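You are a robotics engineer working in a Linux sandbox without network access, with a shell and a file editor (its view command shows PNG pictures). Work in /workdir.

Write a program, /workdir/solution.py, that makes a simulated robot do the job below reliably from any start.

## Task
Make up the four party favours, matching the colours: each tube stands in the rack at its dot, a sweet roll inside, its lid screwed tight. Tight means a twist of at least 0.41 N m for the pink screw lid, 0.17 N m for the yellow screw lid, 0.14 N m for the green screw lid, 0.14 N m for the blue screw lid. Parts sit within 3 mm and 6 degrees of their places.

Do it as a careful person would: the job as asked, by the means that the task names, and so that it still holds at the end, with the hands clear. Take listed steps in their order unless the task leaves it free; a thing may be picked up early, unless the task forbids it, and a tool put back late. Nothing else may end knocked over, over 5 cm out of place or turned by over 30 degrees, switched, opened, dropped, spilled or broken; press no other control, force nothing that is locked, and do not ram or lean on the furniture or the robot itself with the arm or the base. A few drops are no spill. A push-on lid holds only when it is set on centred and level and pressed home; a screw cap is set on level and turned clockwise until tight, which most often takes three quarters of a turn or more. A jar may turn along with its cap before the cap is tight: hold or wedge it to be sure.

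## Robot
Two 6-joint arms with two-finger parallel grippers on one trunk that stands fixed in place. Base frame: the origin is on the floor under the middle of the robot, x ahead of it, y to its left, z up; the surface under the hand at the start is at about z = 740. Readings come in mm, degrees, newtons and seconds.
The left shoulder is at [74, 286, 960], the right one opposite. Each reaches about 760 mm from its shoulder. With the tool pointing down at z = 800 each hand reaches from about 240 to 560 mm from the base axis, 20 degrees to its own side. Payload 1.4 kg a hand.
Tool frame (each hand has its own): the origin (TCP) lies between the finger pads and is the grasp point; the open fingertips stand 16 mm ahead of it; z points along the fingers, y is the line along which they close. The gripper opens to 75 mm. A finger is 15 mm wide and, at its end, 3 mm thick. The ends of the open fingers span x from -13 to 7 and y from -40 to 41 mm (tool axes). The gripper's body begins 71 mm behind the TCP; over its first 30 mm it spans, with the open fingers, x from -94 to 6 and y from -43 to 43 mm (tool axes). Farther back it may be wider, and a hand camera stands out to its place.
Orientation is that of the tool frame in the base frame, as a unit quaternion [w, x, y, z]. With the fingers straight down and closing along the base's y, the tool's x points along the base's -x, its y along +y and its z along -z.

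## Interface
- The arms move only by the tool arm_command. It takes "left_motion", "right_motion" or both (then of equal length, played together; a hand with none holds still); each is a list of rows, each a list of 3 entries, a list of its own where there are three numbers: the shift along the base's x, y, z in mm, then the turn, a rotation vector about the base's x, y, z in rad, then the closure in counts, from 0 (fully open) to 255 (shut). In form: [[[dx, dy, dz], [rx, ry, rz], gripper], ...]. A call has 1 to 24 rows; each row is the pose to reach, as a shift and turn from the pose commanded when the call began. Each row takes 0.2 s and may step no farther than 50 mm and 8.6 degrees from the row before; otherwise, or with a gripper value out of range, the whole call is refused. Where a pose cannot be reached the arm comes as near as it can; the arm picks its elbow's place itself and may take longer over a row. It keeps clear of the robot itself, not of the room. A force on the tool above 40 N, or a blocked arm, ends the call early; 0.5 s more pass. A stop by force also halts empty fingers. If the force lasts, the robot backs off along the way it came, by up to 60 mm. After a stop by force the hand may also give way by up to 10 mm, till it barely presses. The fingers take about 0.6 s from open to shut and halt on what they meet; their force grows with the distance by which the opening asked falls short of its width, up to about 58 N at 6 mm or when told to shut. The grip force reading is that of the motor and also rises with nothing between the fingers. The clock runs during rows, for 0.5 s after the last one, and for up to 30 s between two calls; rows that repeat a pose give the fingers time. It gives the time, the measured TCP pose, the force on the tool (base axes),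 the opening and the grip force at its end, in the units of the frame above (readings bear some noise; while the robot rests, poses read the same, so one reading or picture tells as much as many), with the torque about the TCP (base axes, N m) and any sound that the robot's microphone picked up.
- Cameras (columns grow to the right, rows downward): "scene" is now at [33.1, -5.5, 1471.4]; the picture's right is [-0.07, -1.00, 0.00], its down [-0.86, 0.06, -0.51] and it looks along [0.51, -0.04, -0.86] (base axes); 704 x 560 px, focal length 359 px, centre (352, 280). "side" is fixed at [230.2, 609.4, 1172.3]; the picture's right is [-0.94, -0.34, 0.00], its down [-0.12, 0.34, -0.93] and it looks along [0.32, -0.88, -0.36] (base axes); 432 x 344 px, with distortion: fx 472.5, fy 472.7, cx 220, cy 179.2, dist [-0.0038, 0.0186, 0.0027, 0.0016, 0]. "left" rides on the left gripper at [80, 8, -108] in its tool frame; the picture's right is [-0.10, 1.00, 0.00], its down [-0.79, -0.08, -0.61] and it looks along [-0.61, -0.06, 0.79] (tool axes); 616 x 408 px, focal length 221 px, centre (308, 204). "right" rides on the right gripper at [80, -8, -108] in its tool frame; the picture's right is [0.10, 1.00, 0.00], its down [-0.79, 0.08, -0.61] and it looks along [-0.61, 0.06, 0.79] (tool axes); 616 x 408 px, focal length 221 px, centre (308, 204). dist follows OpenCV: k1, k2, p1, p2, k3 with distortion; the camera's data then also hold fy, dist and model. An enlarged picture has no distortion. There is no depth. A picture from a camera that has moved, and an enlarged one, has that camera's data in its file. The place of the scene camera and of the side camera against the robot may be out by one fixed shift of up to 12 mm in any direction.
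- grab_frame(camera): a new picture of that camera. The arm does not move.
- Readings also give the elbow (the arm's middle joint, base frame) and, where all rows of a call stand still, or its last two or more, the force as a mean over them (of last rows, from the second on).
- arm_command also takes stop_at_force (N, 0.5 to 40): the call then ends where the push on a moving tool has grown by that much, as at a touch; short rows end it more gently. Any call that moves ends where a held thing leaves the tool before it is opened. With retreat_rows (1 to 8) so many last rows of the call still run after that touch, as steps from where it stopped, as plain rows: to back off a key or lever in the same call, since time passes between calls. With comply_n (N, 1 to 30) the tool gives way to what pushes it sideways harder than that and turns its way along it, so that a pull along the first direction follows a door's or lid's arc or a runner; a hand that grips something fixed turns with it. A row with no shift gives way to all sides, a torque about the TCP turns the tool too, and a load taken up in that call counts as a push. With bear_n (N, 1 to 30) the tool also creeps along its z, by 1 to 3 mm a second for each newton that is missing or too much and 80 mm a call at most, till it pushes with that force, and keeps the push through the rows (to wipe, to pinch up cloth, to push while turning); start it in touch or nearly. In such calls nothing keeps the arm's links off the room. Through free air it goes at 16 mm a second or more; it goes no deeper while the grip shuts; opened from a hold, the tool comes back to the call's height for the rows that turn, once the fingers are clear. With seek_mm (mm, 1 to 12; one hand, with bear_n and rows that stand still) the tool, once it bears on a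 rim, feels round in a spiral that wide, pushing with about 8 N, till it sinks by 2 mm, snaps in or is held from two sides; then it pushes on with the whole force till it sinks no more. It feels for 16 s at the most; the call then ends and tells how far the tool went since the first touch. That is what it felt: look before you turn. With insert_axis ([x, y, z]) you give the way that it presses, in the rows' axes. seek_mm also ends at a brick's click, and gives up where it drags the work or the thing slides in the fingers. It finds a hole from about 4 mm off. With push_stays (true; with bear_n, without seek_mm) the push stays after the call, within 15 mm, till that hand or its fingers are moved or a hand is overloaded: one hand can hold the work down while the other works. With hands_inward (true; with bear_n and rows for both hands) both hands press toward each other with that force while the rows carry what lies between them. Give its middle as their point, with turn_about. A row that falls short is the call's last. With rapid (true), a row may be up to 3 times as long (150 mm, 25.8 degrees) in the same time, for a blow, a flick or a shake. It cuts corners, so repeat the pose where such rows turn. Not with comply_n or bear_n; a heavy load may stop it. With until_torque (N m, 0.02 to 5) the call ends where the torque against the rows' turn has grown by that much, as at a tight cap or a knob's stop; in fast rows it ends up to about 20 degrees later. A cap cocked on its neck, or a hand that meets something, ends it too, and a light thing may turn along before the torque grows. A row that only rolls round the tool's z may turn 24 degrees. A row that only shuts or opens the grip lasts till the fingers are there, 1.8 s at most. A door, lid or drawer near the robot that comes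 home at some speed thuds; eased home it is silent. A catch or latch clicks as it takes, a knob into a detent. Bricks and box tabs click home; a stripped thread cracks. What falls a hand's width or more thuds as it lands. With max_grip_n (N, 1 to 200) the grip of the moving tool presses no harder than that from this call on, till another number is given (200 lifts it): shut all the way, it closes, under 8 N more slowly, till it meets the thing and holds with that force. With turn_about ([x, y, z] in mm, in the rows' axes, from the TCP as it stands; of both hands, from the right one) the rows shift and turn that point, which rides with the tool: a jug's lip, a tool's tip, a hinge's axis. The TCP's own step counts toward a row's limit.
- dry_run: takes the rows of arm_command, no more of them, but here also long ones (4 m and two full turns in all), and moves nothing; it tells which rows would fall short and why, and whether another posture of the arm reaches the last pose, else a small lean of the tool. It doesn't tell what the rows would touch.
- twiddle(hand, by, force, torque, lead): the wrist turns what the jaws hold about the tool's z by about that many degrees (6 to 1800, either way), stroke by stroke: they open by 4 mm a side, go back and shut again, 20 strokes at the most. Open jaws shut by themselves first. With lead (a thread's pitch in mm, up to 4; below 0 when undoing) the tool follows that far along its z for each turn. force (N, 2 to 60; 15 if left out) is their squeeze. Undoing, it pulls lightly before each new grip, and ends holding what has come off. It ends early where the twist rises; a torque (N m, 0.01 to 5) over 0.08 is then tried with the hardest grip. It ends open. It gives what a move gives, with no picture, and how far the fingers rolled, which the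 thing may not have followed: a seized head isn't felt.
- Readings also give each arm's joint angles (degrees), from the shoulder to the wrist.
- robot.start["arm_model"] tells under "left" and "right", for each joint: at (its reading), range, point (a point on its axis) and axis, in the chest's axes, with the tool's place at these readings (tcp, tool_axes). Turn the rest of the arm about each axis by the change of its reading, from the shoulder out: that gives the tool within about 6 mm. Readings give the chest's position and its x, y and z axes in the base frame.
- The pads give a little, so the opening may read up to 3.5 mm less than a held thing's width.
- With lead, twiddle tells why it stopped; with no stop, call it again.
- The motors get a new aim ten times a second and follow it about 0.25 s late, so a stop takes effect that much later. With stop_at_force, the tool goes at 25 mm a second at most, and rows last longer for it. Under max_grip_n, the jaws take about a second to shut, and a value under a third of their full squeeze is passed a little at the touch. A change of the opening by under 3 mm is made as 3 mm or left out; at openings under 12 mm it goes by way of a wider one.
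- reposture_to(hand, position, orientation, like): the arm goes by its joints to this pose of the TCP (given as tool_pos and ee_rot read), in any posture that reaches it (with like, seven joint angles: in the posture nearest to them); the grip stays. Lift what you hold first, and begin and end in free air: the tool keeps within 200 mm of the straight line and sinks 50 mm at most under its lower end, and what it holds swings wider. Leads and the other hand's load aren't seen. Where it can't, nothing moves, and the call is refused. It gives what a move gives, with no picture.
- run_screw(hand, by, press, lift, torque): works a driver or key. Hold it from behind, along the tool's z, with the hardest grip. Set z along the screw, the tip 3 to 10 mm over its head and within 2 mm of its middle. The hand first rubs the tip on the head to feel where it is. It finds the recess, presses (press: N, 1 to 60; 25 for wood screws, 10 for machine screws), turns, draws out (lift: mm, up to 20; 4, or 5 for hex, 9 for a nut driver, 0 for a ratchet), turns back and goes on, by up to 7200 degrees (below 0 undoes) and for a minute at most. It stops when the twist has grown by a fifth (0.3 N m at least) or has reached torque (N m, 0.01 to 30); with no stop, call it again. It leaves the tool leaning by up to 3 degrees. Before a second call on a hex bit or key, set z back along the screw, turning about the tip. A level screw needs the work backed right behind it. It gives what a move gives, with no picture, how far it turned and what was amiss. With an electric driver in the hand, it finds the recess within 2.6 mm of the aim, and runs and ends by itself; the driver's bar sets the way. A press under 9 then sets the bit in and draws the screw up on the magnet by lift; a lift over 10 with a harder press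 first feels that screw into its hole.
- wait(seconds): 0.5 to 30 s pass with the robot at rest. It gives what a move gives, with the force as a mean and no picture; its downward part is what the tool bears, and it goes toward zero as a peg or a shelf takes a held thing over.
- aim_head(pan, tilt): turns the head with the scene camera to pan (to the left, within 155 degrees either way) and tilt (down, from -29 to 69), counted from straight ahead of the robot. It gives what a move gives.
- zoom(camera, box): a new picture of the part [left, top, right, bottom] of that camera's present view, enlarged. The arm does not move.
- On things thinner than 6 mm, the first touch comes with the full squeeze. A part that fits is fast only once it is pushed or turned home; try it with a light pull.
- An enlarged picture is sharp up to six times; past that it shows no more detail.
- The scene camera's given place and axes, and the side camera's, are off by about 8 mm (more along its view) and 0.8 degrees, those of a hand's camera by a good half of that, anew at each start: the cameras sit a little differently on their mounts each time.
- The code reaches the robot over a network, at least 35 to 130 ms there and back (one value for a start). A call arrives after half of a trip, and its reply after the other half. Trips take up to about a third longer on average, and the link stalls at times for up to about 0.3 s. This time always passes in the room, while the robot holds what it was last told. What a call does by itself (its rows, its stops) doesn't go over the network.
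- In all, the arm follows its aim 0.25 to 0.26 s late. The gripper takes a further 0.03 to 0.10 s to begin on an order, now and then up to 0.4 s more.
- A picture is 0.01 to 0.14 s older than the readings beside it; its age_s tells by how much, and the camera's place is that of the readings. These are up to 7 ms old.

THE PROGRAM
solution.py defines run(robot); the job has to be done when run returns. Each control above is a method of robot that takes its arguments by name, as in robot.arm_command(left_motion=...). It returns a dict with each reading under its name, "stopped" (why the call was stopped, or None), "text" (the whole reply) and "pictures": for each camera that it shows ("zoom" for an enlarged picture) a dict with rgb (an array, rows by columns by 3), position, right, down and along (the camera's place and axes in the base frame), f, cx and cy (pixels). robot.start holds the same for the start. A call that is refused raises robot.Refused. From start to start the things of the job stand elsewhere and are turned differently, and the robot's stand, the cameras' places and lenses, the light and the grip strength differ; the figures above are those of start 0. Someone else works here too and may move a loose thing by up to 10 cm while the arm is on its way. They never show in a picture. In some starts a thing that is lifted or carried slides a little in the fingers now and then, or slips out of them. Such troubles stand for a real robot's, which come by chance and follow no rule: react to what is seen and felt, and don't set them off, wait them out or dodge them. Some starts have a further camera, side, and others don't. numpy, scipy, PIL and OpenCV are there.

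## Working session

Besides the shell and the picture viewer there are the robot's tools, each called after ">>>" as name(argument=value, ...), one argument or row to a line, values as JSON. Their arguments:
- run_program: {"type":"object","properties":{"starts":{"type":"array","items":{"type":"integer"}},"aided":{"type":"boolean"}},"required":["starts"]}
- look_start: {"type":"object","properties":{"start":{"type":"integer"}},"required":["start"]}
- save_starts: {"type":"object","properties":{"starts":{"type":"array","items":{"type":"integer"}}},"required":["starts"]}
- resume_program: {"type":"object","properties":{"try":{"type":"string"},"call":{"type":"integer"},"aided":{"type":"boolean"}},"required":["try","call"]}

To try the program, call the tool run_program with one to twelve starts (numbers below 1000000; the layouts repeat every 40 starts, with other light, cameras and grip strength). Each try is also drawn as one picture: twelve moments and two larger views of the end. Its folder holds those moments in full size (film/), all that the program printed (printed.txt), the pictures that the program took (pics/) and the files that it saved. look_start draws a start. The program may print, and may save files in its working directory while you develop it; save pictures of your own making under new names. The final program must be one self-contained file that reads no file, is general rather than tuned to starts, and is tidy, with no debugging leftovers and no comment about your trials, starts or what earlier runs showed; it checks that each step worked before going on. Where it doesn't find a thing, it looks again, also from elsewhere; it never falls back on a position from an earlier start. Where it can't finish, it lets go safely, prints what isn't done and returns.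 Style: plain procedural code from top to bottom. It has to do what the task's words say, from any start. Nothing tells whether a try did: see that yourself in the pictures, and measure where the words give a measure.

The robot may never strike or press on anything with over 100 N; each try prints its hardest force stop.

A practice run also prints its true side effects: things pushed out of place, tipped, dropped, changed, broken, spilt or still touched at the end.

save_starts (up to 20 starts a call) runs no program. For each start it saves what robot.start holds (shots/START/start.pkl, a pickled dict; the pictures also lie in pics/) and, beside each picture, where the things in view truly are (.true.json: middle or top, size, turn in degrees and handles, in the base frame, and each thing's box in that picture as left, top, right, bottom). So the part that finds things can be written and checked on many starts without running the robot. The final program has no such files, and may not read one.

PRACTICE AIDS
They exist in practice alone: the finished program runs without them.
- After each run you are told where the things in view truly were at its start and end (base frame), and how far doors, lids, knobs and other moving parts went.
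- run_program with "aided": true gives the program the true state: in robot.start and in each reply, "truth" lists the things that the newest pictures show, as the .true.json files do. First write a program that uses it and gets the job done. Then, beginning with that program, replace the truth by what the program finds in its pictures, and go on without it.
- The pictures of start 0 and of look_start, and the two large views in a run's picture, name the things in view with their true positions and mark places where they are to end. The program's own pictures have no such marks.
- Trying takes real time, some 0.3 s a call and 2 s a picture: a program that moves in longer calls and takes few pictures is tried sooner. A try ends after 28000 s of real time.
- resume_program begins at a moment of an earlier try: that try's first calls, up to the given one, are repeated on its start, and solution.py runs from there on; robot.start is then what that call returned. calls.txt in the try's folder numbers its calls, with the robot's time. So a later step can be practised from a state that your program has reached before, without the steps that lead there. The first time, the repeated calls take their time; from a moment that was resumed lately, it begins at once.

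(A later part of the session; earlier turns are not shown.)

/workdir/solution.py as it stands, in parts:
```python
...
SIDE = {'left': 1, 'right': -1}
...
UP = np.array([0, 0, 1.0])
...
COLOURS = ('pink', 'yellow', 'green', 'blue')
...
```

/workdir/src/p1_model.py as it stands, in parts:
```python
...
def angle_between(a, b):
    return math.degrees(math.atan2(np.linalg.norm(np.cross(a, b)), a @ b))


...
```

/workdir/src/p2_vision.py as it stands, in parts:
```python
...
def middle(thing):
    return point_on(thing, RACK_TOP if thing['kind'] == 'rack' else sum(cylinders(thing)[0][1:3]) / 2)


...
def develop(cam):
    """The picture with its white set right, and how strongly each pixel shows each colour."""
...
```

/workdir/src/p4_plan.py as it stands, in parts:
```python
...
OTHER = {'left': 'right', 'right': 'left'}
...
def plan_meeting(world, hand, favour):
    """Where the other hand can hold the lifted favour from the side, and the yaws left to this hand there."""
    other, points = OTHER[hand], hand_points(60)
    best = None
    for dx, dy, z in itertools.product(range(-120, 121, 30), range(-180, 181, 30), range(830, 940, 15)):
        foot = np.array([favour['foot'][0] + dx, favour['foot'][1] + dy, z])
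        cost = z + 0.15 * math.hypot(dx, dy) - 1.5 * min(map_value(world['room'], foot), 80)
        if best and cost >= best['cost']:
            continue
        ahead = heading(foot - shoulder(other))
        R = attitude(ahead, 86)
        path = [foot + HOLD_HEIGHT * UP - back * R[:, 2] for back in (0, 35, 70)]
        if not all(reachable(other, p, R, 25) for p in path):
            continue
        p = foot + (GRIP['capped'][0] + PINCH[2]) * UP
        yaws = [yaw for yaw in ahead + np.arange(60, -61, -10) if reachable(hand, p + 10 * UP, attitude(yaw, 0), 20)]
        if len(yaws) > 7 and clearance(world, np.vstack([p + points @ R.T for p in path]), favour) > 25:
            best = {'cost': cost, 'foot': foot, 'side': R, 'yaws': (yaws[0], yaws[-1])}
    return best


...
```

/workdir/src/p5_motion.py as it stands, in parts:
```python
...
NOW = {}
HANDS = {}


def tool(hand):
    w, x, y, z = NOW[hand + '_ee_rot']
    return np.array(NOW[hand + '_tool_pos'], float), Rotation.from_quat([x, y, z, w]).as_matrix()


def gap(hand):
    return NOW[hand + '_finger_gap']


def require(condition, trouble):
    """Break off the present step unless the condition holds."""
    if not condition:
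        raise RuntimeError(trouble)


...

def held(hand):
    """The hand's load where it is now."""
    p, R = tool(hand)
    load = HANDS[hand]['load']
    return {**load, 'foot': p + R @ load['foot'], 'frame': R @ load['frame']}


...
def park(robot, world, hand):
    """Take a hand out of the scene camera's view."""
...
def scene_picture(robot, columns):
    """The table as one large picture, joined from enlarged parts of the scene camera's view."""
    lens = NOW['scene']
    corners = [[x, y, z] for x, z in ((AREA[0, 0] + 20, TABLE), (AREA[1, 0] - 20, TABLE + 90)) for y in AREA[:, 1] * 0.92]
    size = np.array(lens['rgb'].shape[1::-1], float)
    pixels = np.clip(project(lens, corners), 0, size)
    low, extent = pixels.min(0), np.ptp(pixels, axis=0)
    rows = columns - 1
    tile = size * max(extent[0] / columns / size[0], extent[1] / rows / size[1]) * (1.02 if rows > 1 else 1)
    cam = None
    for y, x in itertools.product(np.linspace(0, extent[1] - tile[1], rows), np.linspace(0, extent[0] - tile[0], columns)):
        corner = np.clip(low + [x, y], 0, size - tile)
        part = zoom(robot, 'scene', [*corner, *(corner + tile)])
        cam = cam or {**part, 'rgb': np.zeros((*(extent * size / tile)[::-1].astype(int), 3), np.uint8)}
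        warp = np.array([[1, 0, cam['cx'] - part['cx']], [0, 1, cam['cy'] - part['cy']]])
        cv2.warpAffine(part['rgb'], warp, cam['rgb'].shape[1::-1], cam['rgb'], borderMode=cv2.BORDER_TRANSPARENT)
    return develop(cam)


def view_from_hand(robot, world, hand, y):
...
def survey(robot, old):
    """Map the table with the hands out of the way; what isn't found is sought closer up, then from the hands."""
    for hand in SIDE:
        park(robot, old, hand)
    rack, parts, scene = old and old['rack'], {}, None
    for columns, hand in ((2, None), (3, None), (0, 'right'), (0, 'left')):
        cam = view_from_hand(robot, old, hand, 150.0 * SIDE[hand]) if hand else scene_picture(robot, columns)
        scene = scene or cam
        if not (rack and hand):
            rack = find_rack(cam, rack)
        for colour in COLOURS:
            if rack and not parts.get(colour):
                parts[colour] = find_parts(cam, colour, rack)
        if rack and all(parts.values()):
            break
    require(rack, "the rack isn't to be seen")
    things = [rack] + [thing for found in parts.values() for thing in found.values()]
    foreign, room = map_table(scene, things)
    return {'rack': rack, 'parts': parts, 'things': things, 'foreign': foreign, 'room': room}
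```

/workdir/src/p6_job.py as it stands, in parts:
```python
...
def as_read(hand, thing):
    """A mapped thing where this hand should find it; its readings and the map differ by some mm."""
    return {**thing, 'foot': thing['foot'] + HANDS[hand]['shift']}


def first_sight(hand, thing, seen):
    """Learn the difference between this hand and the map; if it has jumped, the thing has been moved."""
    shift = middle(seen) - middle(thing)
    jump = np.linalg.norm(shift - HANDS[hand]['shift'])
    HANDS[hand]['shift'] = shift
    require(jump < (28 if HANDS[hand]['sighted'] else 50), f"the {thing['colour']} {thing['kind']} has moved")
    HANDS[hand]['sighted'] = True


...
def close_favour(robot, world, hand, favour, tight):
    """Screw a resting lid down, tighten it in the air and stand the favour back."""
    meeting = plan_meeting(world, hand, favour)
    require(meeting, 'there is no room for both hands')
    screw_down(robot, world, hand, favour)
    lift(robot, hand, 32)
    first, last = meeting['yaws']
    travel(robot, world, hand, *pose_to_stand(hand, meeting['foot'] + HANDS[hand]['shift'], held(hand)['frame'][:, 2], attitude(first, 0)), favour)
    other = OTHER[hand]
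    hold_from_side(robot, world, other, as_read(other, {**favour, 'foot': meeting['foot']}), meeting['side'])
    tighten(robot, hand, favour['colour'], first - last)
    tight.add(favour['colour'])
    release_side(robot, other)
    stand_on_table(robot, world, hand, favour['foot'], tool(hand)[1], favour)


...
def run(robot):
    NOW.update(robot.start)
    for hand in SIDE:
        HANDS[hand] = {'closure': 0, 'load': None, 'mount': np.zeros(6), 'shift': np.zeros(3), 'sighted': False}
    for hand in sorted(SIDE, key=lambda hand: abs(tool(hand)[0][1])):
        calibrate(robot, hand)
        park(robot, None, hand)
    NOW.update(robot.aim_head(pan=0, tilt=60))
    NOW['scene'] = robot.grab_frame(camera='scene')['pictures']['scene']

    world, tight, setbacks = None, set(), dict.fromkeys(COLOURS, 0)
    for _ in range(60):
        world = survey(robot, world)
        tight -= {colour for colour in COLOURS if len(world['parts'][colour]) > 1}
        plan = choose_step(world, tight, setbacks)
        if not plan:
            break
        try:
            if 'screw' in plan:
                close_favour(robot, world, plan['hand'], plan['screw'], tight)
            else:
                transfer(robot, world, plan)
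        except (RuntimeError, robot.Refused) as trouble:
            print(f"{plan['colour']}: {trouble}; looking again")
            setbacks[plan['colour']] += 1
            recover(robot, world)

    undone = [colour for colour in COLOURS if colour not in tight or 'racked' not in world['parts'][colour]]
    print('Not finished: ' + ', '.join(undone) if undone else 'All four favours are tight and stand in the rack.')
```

```bash
cd /workdir && python3 - <<'E'
import re
def sub(f,a,b):
    s=open(f).read(); assert s.count(a)==1,(f,a,s.count(a)); open(f,'w').write(s.replace(a,b))
sub('src/p4_plan.py','range(830, 940, 15)','range(855, 950, 15)')
sub('src/p5_motion.py',"HANDS = {}\n","HANDS = {}\nSIGHTINGS = []\n")
sub('src/p5_motion.py',"""    return develop(cam)

""","""    return develop({**cam, 'position': cam['position'] + NOW['drift']})

""")
sub('src/p5_motion.py',"""    for hand in SIDE:
        park(robot, old, hand)
    rack, parts""","""    for hand in SIDE:
        park(robot, old, hand)
    NOW['drift'] = np.median([offset for _, offset in SIGHTINGS] or [np.zeros(3)], 0) * [1, 1, 0]
    for hand in SIDE:
        HANDS[hand]['shift'] = np.median([offset for by, offset in SIGHTINGS if by == hand] or [NOW['drift']], 0) - NOW['drift']
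    rack, parts""")
sub('src/p6_job.py',"""    HANDS[hand]['shift'] = shift
    require(jump < (28 if HANDS[hand]['sighted'] else 50), f"the {thing['colour']} {thing['kind']} has moved")
    HANDS[hand]['sighted'] = True
""","""    SIGHTINGS.append((hand, shift + NOW['drift']))
    require(jump < 26, f"the {thing['colour']} {thing['kind']} isn't where the map has it")
    HANDS[hand]['shift'] = shift
""")
sub('src/p6_job.py',", 'sighted': False}","}")
sub('src/p6_job.py',"as_read(other, {**favour, 'foot': meeting['foot']})","held(hand)")
sub('src/p6_job.py',"    NOW.update(robot.start)\n","    NOW.update(robot.start)\n    SIGHTINGS.clear()\n")
E
cat > src/dbg.py <<'E'


# ================= development logging (not part of the final program)
import pickle as _pickle, time as _time, traceback as _tb
np.set_printoptions(precision=1, suppress=True, linewidth=250)
_D = {'n': 0, 'truth': {}, 'calls': 0, 'log': []}
_G = globals()
_NAMES = {'lid': 'screw lid', 'roll': 'sweet roll', 'tube': 'banded tube'}
def _wrap(name):
    def deco(f):
        orig = _G[name]
        _G[name] = lambda *a, **k: f(orig, *a, **k)
    return deco
class _Robot:
    def __init__(self, r): self._r = r; self.start = r.start; self.Refused = r.Refused
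    def __getattr__(self, name):
        f = getattr(self._r, name)
        def g(**k):
            _D['calls'] += 1
            r = f(**k)
            for t in r.get('truth', []): _D['truth'][t['name']] = {**t, 'call': _D['calls']}
            return r
        return g
def _tell(colour):
    T = _D['truth']
    if T and colour in COLOURS:
        return ' | '.join('%s %s y%s t%s' % (k, [int(v) for v in T[colour + ' ' + n]['centre']], int(T[colour + ' ' + n]['yaw']), T[colour + ' ' + n]['tilt']) for k, n in _NAMES.items() if colour + ' ' + n in T and T[colour + ' ' + n]['call'] == _D['calls'])
    return ''
@_wrap('play')
def _(orig, robot, hand, poses, **o):
    try:
        return orig(robot, hand, poses, **o)
    finally:
        p, R = tool(hand)
        print('  #%d %.1f %s n%d' % (_D['calls'], NOW['clock'], hand[0], len(poses)), p, 'err', p - poses[-1][0], '%.1f' % np.degrees(Rotation.from_matrix(R @ poses[-1][1].T).magnitude()), 'j6 %d' % NOW[hand + '_joint angles'][6], 'F', np.array(NOW[hand + '_wrist_force']), 'Tz', NOW[hand + '_wrist_torque'][2], NOW[OTHER[hand] + '_wrist_torque'][2], 'gap', gap(hand), NOW[hand + '_grasp_force'], o or '', NOW['stopped'] or '', *[l for l in NOW['text'].split('\n') if 'reach' in l or 'sound' in l or 'heard' in l or 'itself' in l])
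@_wrap('spot')
def _(orig, *a, **k):
    r = orig(*a, **k); _D['match'] = r[1]; return r
@_wrap('fit')
def _(orig, cam, thing, lean=4.0, level=False):
    r = orig(cam, thing, lean, level)
    if not level:
        s = r[0]
        print('    fit #%d %s %s m%.2f q%.2f' % (_D['calls'], s['colour'], s['kind'], _D.get('match', 0), r[1]), s['foot'], 'moved', middle(s) - middle(thing), 'lean', np.degrees(s['frame'][:2, 2]), 'lid %.1f' % s['lid'] if s['kind'] == 'capped' else '', _tell(s['colour']))
        _D['log'].append((_D['calls'], {k: cam[k] for k in ('position', 'right', 'down', 'along', 'f', 'cx', 'cy')}, thing, s, r[1], dict(_D['truth'])))
    return r
@_wrap('sight_both')
def _(orig, *a):
    r = orig(*a); print('    both: high %.1f aside %.1f' % r[1:]); return r
@_wrap('survey')
def _(orig, *a):
    w = orig(*a)
    print('SURVEY #%d' % _D['calls'], 'drift', NOW['drift'], [HANDS[h]['shift'] for h in SIDE], 'rack', w['rack']['foot'][:2], *['%s:%s' % (c[0], ','.join('%s%s' % (k, t['foot'][:2].astype(int)) for k, t in w['parts'][c].items())) for c in COLOURS])
    for c in COLOURS:
        if _D['truth'] and len(w['parts'][c]) < 3: print('   true', c, ' | '.join('%s %s y%s t%s' % (k, [int(v) for v in t['centre']], int(t['yaw']), t['tilt']) for k, n in _NAMES.items() for t in [_D['truth'].get(c + ' ' + n)] if t))
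    return w
@_wrap('choose_step')
def _(orig, *a):
    p = orig(*a)
    if p: print('STEP', p['colour'], p['hand'], 'room %.0f' % p['room'], *(['screw'] if 'screw' in p else [p['thing']['kind'], '->', p['target'] and p['target']['kind'], p['foot'], 'tilt %.0f' % angle_between(p['end'][:, 2], -UP)]))
    return p
for _name in ('approach', 'close_in', 'lift', 'let_go', 'lower_till_touch', 'bring_over', 'line_up', 'screw_down', 'hold_from_side', 'tighten', 'release_side', 'recover', 'stand_on_table'):
    def _say(orig, *a, _name=_name, **k):
        print(' >', _name); return orig(*a, **k)
    _wrap(_name)(_say)
@_wrap('require')
def _(orig, c, t):
    if not c: print('TROUBLE #%d' % _D['calls'], t); _D.setdefault('troubles', []).append('#%d %s' % (_D['calls'], t))
    return orig(c, t)
_run = run
def run(robot):
    import sys, io, contextlib
    out = io.StringIO(); t0 = _time.time()
    try:
        with contextlib.redirect_stdout(out):
            try: _run(_Robot(robot))
            except Exception: print(_tb.format_exc())
    finally:
        open('log.txt', 'w').write(out.getvalue())
        _pickle.dump((_D['log'], HANDS), open('fits.pkl', 'wb'))
        print('troubles:', _D.get('troubles'), 'real %.0f s' % (_time.time() - t0)); print(*out.getvalue().strip().split('\n')[-1:])
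E
cat > build.sh <<'E'
#!/bin/bash
# build.sh [dbg]
cd /workdir
cat src/p[1-9]_*.py > solution.py
if [ "$1" = dbg ]; then cat src/dbg.py >> solution.py; [ -n "$2" ] && cat $2 >> solution.py; fi
python3 -m py_compile solution.py && wc -l solution.py
E
chmod +x build.sh; ./build.sh dbg
```

```text
1297 solution.py
```

>>> run_program(
  starts=[0],
  aided=true,
)

```text
start 0: the program ran to its end; ended at 31 s after 22 calls; force stops 0; side effects: sweet roll pink is still touched; picture: runs/013_start0/film.png
truly, at the start (base frame, mm): brown favour rack middle [595.0, -96.0, 757.0], turned 91.0 degrees; pink banded tube middle [327.0, 106.0, 785.0], turned 101.0 degrees; pink sweet roll middle [605.0, -267.0, 778.0], turned 60.0 degrees; yellow banded tube middle [477.0, 143.0, 785.0], turned 129.0 degrees; yellow sweet roll middle [310.0, -232.0, 778.0], turned 10.0 degrees; green banded tube middle [342.0, 38.0, 785.0], turned 70.0 degrees; green sweet roll middle [514.0, -242.0, 778.0], turned 5.0 degrees; blue banded tube middle [459.0, -10.0, 785.0], turned 56.0 degrees; blue sweet roll middle [460.0, -240.0, 778.0], turned 9.0 degrees; pink screw lid middle [478.0, -166.0, 749.0], turned -42.0 degrees; yellow screw lid middle [404.0, -166.0, 749.0], turned -87.0 degrees; green screw lid middle [400.0, -228.0, 749.0], turned 175.0 degrees; blue screw lid middle [352.0, -48.0, 749.0], turned -69.0 degrees; pink soap box middle [358.0, 210.0, 756.0], turned -90.0 degrees; blue yo-yo box middle [343.0, 305.0, 758.0], turned -90.0 degrees; green crayon box middle [463.0, 275.0, 753.0], turned -90.0 degrees
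truly, at the end (base frame, mm): brown favour rack middle [595.0, -96.0, 757.0], turned 91.0 degrees; pink banded tube middle [327.0, 106.0, 785.0], turned 101.0 degrees; pink sweet roll middle [606.0, -267.0, 778.0], turned 60.0 degrees; yellow banded tube middle [477.0, 143.0, 785.0], turned 129.0 degrees; yellow sweet roll middle [310.0, -232.0, 778.0], turned 10.0 degrees; green banded tube middle [342.0, 38.0, 785.0], turned 70.0 degrees; green sweet roll middle [514.0, -242.0, 778.0], turned 5.0 degrees; blue banded tube middle [459.0, -10.0, 785.0], turned 56.0 degrees; blue sweet roll middle [460.0, -240.0, 778.0], turned 9.0 degrees; pink screw lid middle [478.0, -166.0, 749.0], turned -42.0 degrees; yellow screw lid middle [404.0, -166.0, 749.0], turned -87.0 degrees; green screw lid middle [400.0, -228.0, 749.0], turned 175.0 degrees; blue screw lid middle [352.0, -48.0, 749.0], turned -69.0 degrees; leaflet middle [782.0, -46.0, 873.0], turned -88.0 degrees; brown shipping box back bottom flap middle [347.0, 485.0, 751.0], turned to 0.0 degrees (shut 90.0, open 0.0); brown shipping box right bottom flap middle [351.0, 455.0, 744.0], turned to -0.0 degrees (shut 90.0, open 0.0)
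truly, parts that move: brown shipping box back bottom flap turns from 90 (shut) to 0 (open) degrees: 0 at the start, 0 to 0 on the way, 0 at the end; brown shipping box right bottom flap turns from 90 (shut) to 0 (open) degrees: -0 at the start, -0 to -0 on the way, -0 at the end
troubles: None real 22 s
TypeError: shift_by() got multiple values for argument 'step'
```

```bash
cd /workdir && ls && cat build.sh && wc -l src/* && cat src/p1_model.py src/p2_vision.py
```

```text
__pycache__
build.sh
dev
pics
runs
shots
solution.py
src
start0
#!/bin/bash
# build.sh [dbg]
cd /workdir
cat src/p[1-9]_*.py > solution.py
if [ "$1" = dbg ]; then cat src/dbg.py >> solution.py; [ -n "$2" ] && cat $2 >> solution.py; fi
python3 -m py_compile solution.py && wc -l solution.py
   81 src/dbg.py
  112 src/p1_model.py
  229 src/p2_vision.py
  108 src/p3_map.py
  203 src/p4_plan.py
  220 src/p5_motion.py
  344 src/p6_job.py
 1297 total
"""Make up four party favours.

Each tube is filled and closed on the table, tightened in the air between the two hands and then
stood in the rack. The scene camera maps the table; the hand cameras guide every grasp and placing.
Lengths are in mm, angles in degrees. A thing is a dict: kind, colour, foot (middle of its
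underside) and frame (its axes as columns, z along the thing).
"""
import itertools
import math

import cv2
import numpy as np
from scipy.optimize import linear_sum_assignment
from scipy.spatial.transform import Rotation

# ---------------------------------------------------------------- the job and its parts

COLOURS = ('pink', 'yellow', 'green', 'blue')
TIGHT = {'pink': 0.41, 'yellow': 0.17, 'green': 0.14, 'blue': 0.14}
TABLE = 740.0
UP = np.array([0.0, 0.0, 1.0])

# Coloured cylinders: radius, lower end, upper end, and whether the ends are closed.
BAND = (17.2, 46.0, 64.0, False)
LID = (20.3, 0.0, 17.6, True)
ROLL = (10.5, 0.5, 75.0, True)
TUBE_FLOOR = 4.0
LID_SEAT = 76.0
LID_REST = 80.0
# Radius and height of the whole thing, and the height and force at which it is gripped.
BULK = {'lid': (20.5, 18), 'roll': (10.5, 76), 'tube': (17, 90), 'filled': (17, 90), 'capped': (20.5, 96)}
GRIP = {'lid': (11, 30), 'roll': (69, 15), 'tube': (70, 30), 'filled': (70, 30), 'capped': (87, 40)}
HOLD_HEIGHT = 20.0
RACK_HALF = np.array([135.0, 36.0])
RACK_TOP = 34.0
HOLES = (-99.0, -33.0, 33.0, 99.0)
HOLE_RADIUS = 18.0
HOLE_FLOOR = 8.0
DOT_OFFSET = -28.0
DOT_RADIUS = 7.0
# Middle and half width of each colour's hue, and its least saturation.
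HUES = {'pink': (332, 26, 0.17), 'yellow': (52, 13, 0.42), 'green': (128, 36, 0.17), 'blue': (224, 22, 0.30),
        'brown': (20, 19, 0.25)}

# ---------------------------------------------------------------- geometry of the robot

SIDE = {'left': 1, 'right': -1}
JOINT_LOW = np.array([-148, -88, 2, -88, 2, -118.0])
JOINT_HIGH = np.array([173, 118, 175, 88, 178, 118.0])
DOWN = np.diag([-1.0, 1.0, -1.0])
PINCH = np.array([0.0, 0.0, 8.0])


def unit(v):
    return np.asarray(v, float) / np.linalg.norm(v)


def turn(axis, angle):
    return Rotation.from_rotvec(unit(axis) * math.radians(angle)).as_matrix()


def onto(a, b):
    """The least rotation that lays the unit vector a onto b."""
    axis = np.cross(a, b)
    return turn(axis + [1e-12, 0, 0], math.degrees(math.atan2(np.linalg.norm(axis), a @ b)))


def angle_between(a, b):
    return math.degrees(math.atan2(np.linalg.norm(np.cross(a, b)), a @ b))


def heading(v):
    return math.degrees(math.atan2(v[1], v[0]))


def attitude(yaw, tilt):
    """Tool axes with the fingers leaning from straight down by tilt, towards yaw."""
    return turn(UP, yaw) @ turn([0, 1, 0], -tilt) @ DOWN


def shoulder(hand):
    return np.array([60.0, 300.0 * SIDE[hand], 960.0])


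def joints(hand, p, R):
    """The six joint angles for a tool pose, or None beyond the arm's length."""
    wrist = p - R @ [44, 0, 166.4] - shoulder(hand)
    azimuth = math.atan2(wrist[1], wrist[0])
    c, s = math.cos(azimuth), math.sin(azimuth)
    M = np.array([[c, s, 0], [-s, c, 0], [0, 0, 1]]) @ R
    pitch = math.atan2(-M[2, 2], M[0, 2])
    swing = math.asin(min(max(M[1, 2], -1), 1))
    roll = math.atan2(M[1, 0], M[1, 1])
    out = math.hypot(wrist[0], wrist[1]) - 20 - 74 * math.cos(pitch)
    high = wrist[2] + 74 * math.sin(pitch)
    span, upper, fore = math.hypot(out, high), 264.0, math.hypot(245, 60)
    if not 100 < span < upper + fore:
        return None
    lift = math.pi / 2 - math.atan2(high, out) - math.acos((upper ** 2 + span ** 2 - fore ** 2) / (2 * upper * span))
    elbow = math.pi - math.acos((upper ** 2 + fore ** 2 - span ** 2) / (2 * upper * fore)) + math.atan2(60, 245)
    side = SIDE[hand]
    return np.degrees([-side * azimuth, lift, elbow, pitch - lift - elbow + math.pi / 2,
                       math.pi / 2 + side * swing, -side * roll])


def reachable(hand, p, R, spare=0.0):
    """Whether the arm reaches the pose with spare mm of reach, and as much of its joints, left over."""
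    outward = unit((p - shoulder(hand)) * [1, 1, 0])
    for q in (joints(hand, p, R), joints(hand, p + spare * outward, R)):
        if q is None or (q < JOINT_LOW + spare / 6).any() or (q > JOINT_HIGH - spare / 6).any():
            return False
    return True


# ---------------------------------------------------------------- finding things in a picture

def thing_at(kind, colour, foot, frame=np.eye(3)):
    return {'kind': kind, 'colour': colour, 'foot': np.asarray(foot, float), 'frame': frame, 'lid': LID_SEAT}


def point_on(thing, height):
    return thing['foot'] + height * thing['frame'][:, 2]


def cylinders(thing):
    """The coloured cylinders of a thing; the first gives its place."""
    inside = (ROLL[0], ROLL[1] + TUBE_FLOOR, ROLL[2] + TUBE_FLOOR, True)
    lid = (LID[0], thing['lid'], thing['lid'] + LID[2], True)
    return {'lid': [LID], 'roll': [ROLL], 'tube': [BAND], 'filled': [BAND, inside],
            'capped': [BAND, lid, inside]}[thing['kind']]


def middle(thing):
    return point_on(thing, RACK_TOP if thing['kind'] == 'rack' else sum(cylinders(thing)[0][1:3]) / 2)


def project(cam, points):
    d = np.asarray(points, float) - cam['position']
    depth = np.maximum(d @ cam['along'], 1.0)
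    return np.stack([cam['f'] * (d @ cam['right']) / depth + cam['cx'] - 0.5,
                     cam['f'] * (d @ cam['down']) / depth + cam['cy'] - 0.5], -1)


def ray(cam, pixel):
    return (cam['along'] + cam['right'] * (pixel[0] + 0.5 - cam['cx']) / cam['f']
            + cam['down'] * (pixel[1] + 0.5 - cam['cy']) / cam['f'])


def on_level(cam, direction, z):
    return cam['position'] + direction * (z - cam['position'][2]) / direction[2]


def pixels_per_mm(cam, point):
    return cam['f'] / max((point - cam['position']) @ cam['along'], 30.0)


def develop(cam):
    """The picture with its white set right, and how strongly each pixel shows each colour."""
    rgb = cam['rgb'].astype(np.float32)
    low, high = rgb.min(2), rgb.max(2)
    pale = high - low <= max(0.25, np.percentile((high - low) / (high + 1), 10)) * high
    pale &= low >= np.percentile(low[pale], 70)
    image = cv2.GaussianBlur(rgb * (200 / np.maximum(np.median(rgb[pale], 0), 1)), (0, 0), 0.8)
    h, s, v = cv2.split(cv2.cvtColor(image / 200, cv2.COLOR_RGB2HSV))
    cam = {**cam, 'image': image, 'saturation': s, 'value': v}
    for colour, (hue, span, least) in HUES.items():
        cam[colour] = (np.clip((span - np.abs((h - hue + 180) % 360 - 180)) / 4, 0, 1)
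                       * np.clip((s - least) / 0.1 + 0.5, 0, 1))
        cam[colour] *= np.clip((0.72 - v) / 0.1 if colour == 'brown' else (v - 0.12) / 0.08, 0, 1)
    return cam


def sample(image, pixels):
    pixels = np.asarray(pixels, np.float32)
    return cv2.remap(image, pixels[..., 0], pixels[..., 1], cv2.INTER_LINEAR, borderMode=cv2.BORDER_REPLICATE)


def cylinder_edges(eye, foot, axis, cylinder, n=28):
    """Points on a cylinder's visible edges, with each edge's direction and outward side."""
    radius, low, high, closed = cylinder
    height = (eye - foot) @ axis
    towards = unit(eye - foot - height * axis + 1e-6)
    limit = math.acos(min(radius / max((eye - foot) @ towards, 1e-6), 1.0))
    rows = []
    for level, sign in ((low, -1), (high, 1)):
        if closed and (height - level) * sign > 0:
            rows += [(a, level, 0, 0) for a in np.linspace(limit, 2 * math.pi - limit, n + 2)[1:-1]]
        else:
            rows += [(a, level, sign, 0) for a in np.linspace(-limit, limit, n + 2)[1:-1]]
    for side in (-1, 1):
        levels = np.linspace(low, high, 2 + (n // 4 if high - low < 30 else n * 2 // 3))[1:-1]
        rows += [(side * limit, level, 0, 1) for level in levels]
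    angle, level, sign, straight = np.array(rows).T[:, :, None]
    radial = np.cos(angle) * towards + np.sin(angle) * np.cross(axis, towards)
    return (foot + radius * radial + level * axis, np.where(straight, axis, np.cross(axis, radial)),
            np.where(sign, sign * axis, radial))


def rack_edges(eye, rack, fine):
    """The same for the rack: its outline, and for a fine fit the rims of its holes and dots."""
    eye = (eye - rack['foot']) @ rack['frame']
    rows = []
    for k, sign in itertools.product((0, 1), (-1, 1)):
        out, along = sign * np.eye(3)[k], np.eye(3)[1 - k]
        facing = eye @ out > RACK_HALF[k]
        if not (fine and facing):
            for t in np.arange(3 - RACK_HALF[1 - k], RACK_HALF[1 - k], 6):
                rows.append((out * RACK_HALF[k] + t * along + (not facing) * RACK_TOP * UP, along, -UP if facing else out))
    if fine:
        for x, (y, radius, n) in itertools.product(HOLES, ((0, HOLE_RADIUS, 40), (DOT_OFFSET, DOT_RADIUS, 16))):
            for a in np.arange(n) * 2 * math.pi / n:
                radial = np.array([math.cos(a), math.sin(a), 0])
                rows.append(([x, y, RACK_TOP] + radius * radial, [-radial[1], radial[0], 0], -radial))
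    points, along, out = np.array(rows).transpose(1, 0, 2) @ rack['frame'].T
    return points + rack['foot'], along, out


def thing_edges(eye, thing, fine):
    if thing['kind'] == 'rack':
        return rack_edges(eye, thing, fine)
    parts = cylinders(thing)[:2 if thing['kind'] == 'capped' else 1]
    edges = [cylinder_edges(eye, thing['foot'], thing['frame'][:, 2], part) for part in parts]
    return [np.vstack(column) for column in zip(*edges)]


def silhouette(cam, thing):
    """Polygons that cover the thing's coloured parts in the picture."""
    if thing['kind'] == 'rack':
        corners = np.array(list(itertools.product((-1, 1), (-1, 1), (0, 1)))) * [*RACK_HALF, RACK_TOP]
        return [cv2.convexHull(project(cam, thing['foot'] + corners @ thing['frame'].T).astype(np.float32))[:, 0]]
    polygons = []
    for part in cylinders(thing):
        u = project(cam, cylinder_edges(cam['position'], thing['foot'], thing['frame'][:, 2], part, 12)[0])
        polygons.append(cv2.convexHull(u.astype(np.float32))[:, 0] if part[3] else np.vstack([u[:12], u[23:11:-1]]))
    return polygons


def paint(shape, polygons):
    canvas = np.zeros(shape, np.uint8)
    for polygon in polygons:
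        cv2.fillPoly(canvas, [np.round(polygon * 8).astype(np.int32)], 1, shift=3)
    return canvas


def spot(cam, thing, within, mask=None):
    """Slide the thing's silhouette over its colour; returns the thing where it matches best, and the match."""
    mask = cam[thing['colour']] if mask is None else mask
    scale = pixels_per_mm(cam, middle(thing))
    shrink = min(1.0, (0.4 if thing['kind'] == 'rack' else 1.0) / scale)
    polygons = [polygon * shrink for polygon in silhouette(cam, thing)]
    rim, far = max(2, int(4 * scale * shrink)), int(within * scale * shrink) + 1
    corner = np.floor(np.vstack(polygons).min(0)) - rim - 1
    w, h = np.minimum(np.vstack(polygons).max(0) - corner + rim + 2, 900).astype(int)
    inside = paint((h, w), [polygon - corner for polygon in polygons])
    ring = cv2.dilate(inside, np.ones((2 * rim + 1, 2 * rim + 1), np.uint8)) - inside
    template = (inside / (inside.sum() + 1) - ring / (ring.sum() + 1)).astype(np.float32)
    warp = np.array([[shrink, 0, far - corner[0]], [0, shrink, far - corner[1]]])
    window = cv2.warpAffine(cv2.blur(mask, (int(1 / shrink),) * 2), warp, (w + 2 * far, h + 2 * far))
    _, match, _, at = cv2.minMaxLoc(cv2.matchTemplate(window, template, cv2.TM_CCORR))
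    step = (np.array(at) - far) / shrink / scale
    return {**thing, 'foot': thing['foot'] + step[0] * cam['right'] + step[1] * cam['down']}, match


def edge_offsets(image, pixels, normals, reach):
    """How far along each normal the strongest edge lies, and its strength; of a mask, only where it ends."""
    t = np.arange(-reach - 1, reach + 1.01, 0.5)
    profile = sample(image, pixels[:, None] + t[None, :, None] * normals[:, None])
    fall = profile[:, :-2] - profile[:, 2:]
    slope = np.linalg.norm(fall, axis=2) / 40 if image.ndim == 3 else np.maximum(fall, 0) * 3
    t = t[1:-1]
    k = np.clip((slope * np.exp(-0.5 * (t / reach) ** 2)).argmax(1), 1, len(t) - 2)
    before, peak, after = (slope[np.arange(len(k)), k + j] for j in (-1, 0, 1))
    offset = t[k] + 0.5 * np.clip(0.5 * (before - after) / np.minimum(before - 2 * peak + after, -1e-6), -1, 1)
    return offset, np.where(np.abs(offset) < reach - 0.3, np.minimum(peak, 1), 0)


def fit_edges(cam, mask, model, prior, reaches):
    """Parameters that lay a model's edges on the picture's, and the share of edges then found.

    The model gives a view and edges for its parameters; it is led in on the mask, then set on the picture."""
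    x = np.zeros(len(prior))
    size = np.array(mask.shape[::-1])
    for reach, fine in [(r, False) for r in reaches] + [(3, True), (2.5, True), (2, True), (2, True)]:
        view, points, along, out = model(x, fine)
        pixels = project(view, points)
        normals = (project(view, points + 0.1 * along) - pixels)[:, ::-1] * [1, -1]
        normals /= np.linalg.norm(normals, axis=1, keepdims=True) + 1e-9
        normals *= np.where(((project(view, points + 0.1 * out) - pixels) * normals).sum(1) < 0, -1, 1)[:, None]
        offset, weight = edge_offsets(cam['image'] if fine else mask, pixels, normals, reach)
        in_view = ((pixels > 2) & (pixels < size - 3)).all(1)
        weight = weight * in_view * (sample(mask, [pixels - 2.5 * normals])[0] > 0.4 if fine else 1)
        J = np.zeros((len(pixels), len(x)))
        for j, nudge in enumerate(1e-3 * np.eye(len(x))):
            moved = project(*model(x + nudge, fine)[:2])
            if len(moved) == len(pixels):
                J[:, j] = ((moved - pixels) * normals).sum(1) / 1e-3
        step = np.zeros(len(x))
        for share in (0.6, 0.3, 0.15):
            w = weight ** 2 / (max(reach * share, 0.35) ** 2 + (offset - J @ step) ** 2)
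            step = np.linalg.solve(J.T @ (w[:, None] * J) + np.diag(prior ** -2.0), J.T @ (w * offset) - x / prior ** 2)
        x = x + step
    found = (weight > 0.15) & (np.abs(offset - J @ step) < 0.9)
    return x, found.sum() / max(in_view.sum(), 40)


def fit(cam, thing, lean=4.0, level=False):
    """The thing set exactly on its edges, and the fit's quality; with level, it keeps its height."""
    pivot = middle(thing)

    def moved(x):
        spin = Rotation.from_rotvec(thing['frame'] @ np.radians(x[3:6])).as_matrix()
        return {**thing, 'foot': pivot + x[:3] + spin @ (thing['foot'] - pivot), 'frame': spin @ thing['frame'],
                'lid': thing['lid'] + x[6]}

    prior = np.array([20, 20, 0.01 if level else 20, lean, lean, 5.0, 4.0])
    reach = max(4.0, (6 if thing['kind'] == 'rack' else 3) * pixels_per_mm(cam, pivot))
    x, quality = fit_edges(cam, cam[thing['colour']], lambda x, fine: (cam, *thing_edges(cam['position'], moved(x), fine)),
                           prior, (reach, reach, reach * 0.6 + 1, 4))
    return moved(x), quality


def mounted(hand, p, R, mount):
    """Place and axes of a hand's camera, given how it sits off its nominal place."""
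    side = SIDE[hand]
    axes = np.array([[-0.0973 * side, 0.9953, 0], [-0.7870, -0.0770 * side, -0.6121], [-0.6092, -0.0594 * side, 0.7908]])
    right, down, along = axes @ (R @ Rotation.from_rotvec(np.radians(mount[3:])).as_matrix()).T
    return {'position': p + R @ ([80, 7.75 * side, -108] + mount[:3]), 'right': right, 'down': down, 'along': along}


def fit_mount(hand, cam, gap):
    """How a hand's camera sits on its mount, from the edges of the open fingers, and the fit's quality."""
    lines = [([8, 0, 14.2], [-6.5, 0, 14.9], 5, -1), ([-6.5, 0, 14.9], [-33, 0, -22], 14, -1),
             ([7, 1.4, 16], [7, 6.4, -11], 12, 1), ([7, 6.5, -13], [7, 12, -26], 6, 1)]
    rows = []
    for side, (start, end, n, outer) in itertools.product((-1, 1), lines):
        start, end = (np.array([start, end]) + [0, gap / 2, 0]) * [1, side, 1]
        rows += [(start + t * (end - start), unit(end - start), [0, side * outer, 0]) for t in np.linspace(0, 1, n + 2)[1:-1]]
    edges = np.array(rows).transpose(1, 0, 2)
    dark = np.clip((0.4 - cam['value']) / 0.12, 0, 1)
    return fit_edges(cam, dark, lambda x, fine: ({**cam, **mounted(hand, np.zeros(3), np.eye(3), x)}, *edges),
                     np.array([5, 5, 6, 0.1, 0.1, 0.1]), (50, 50, 30, 20, 10, 5))
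```

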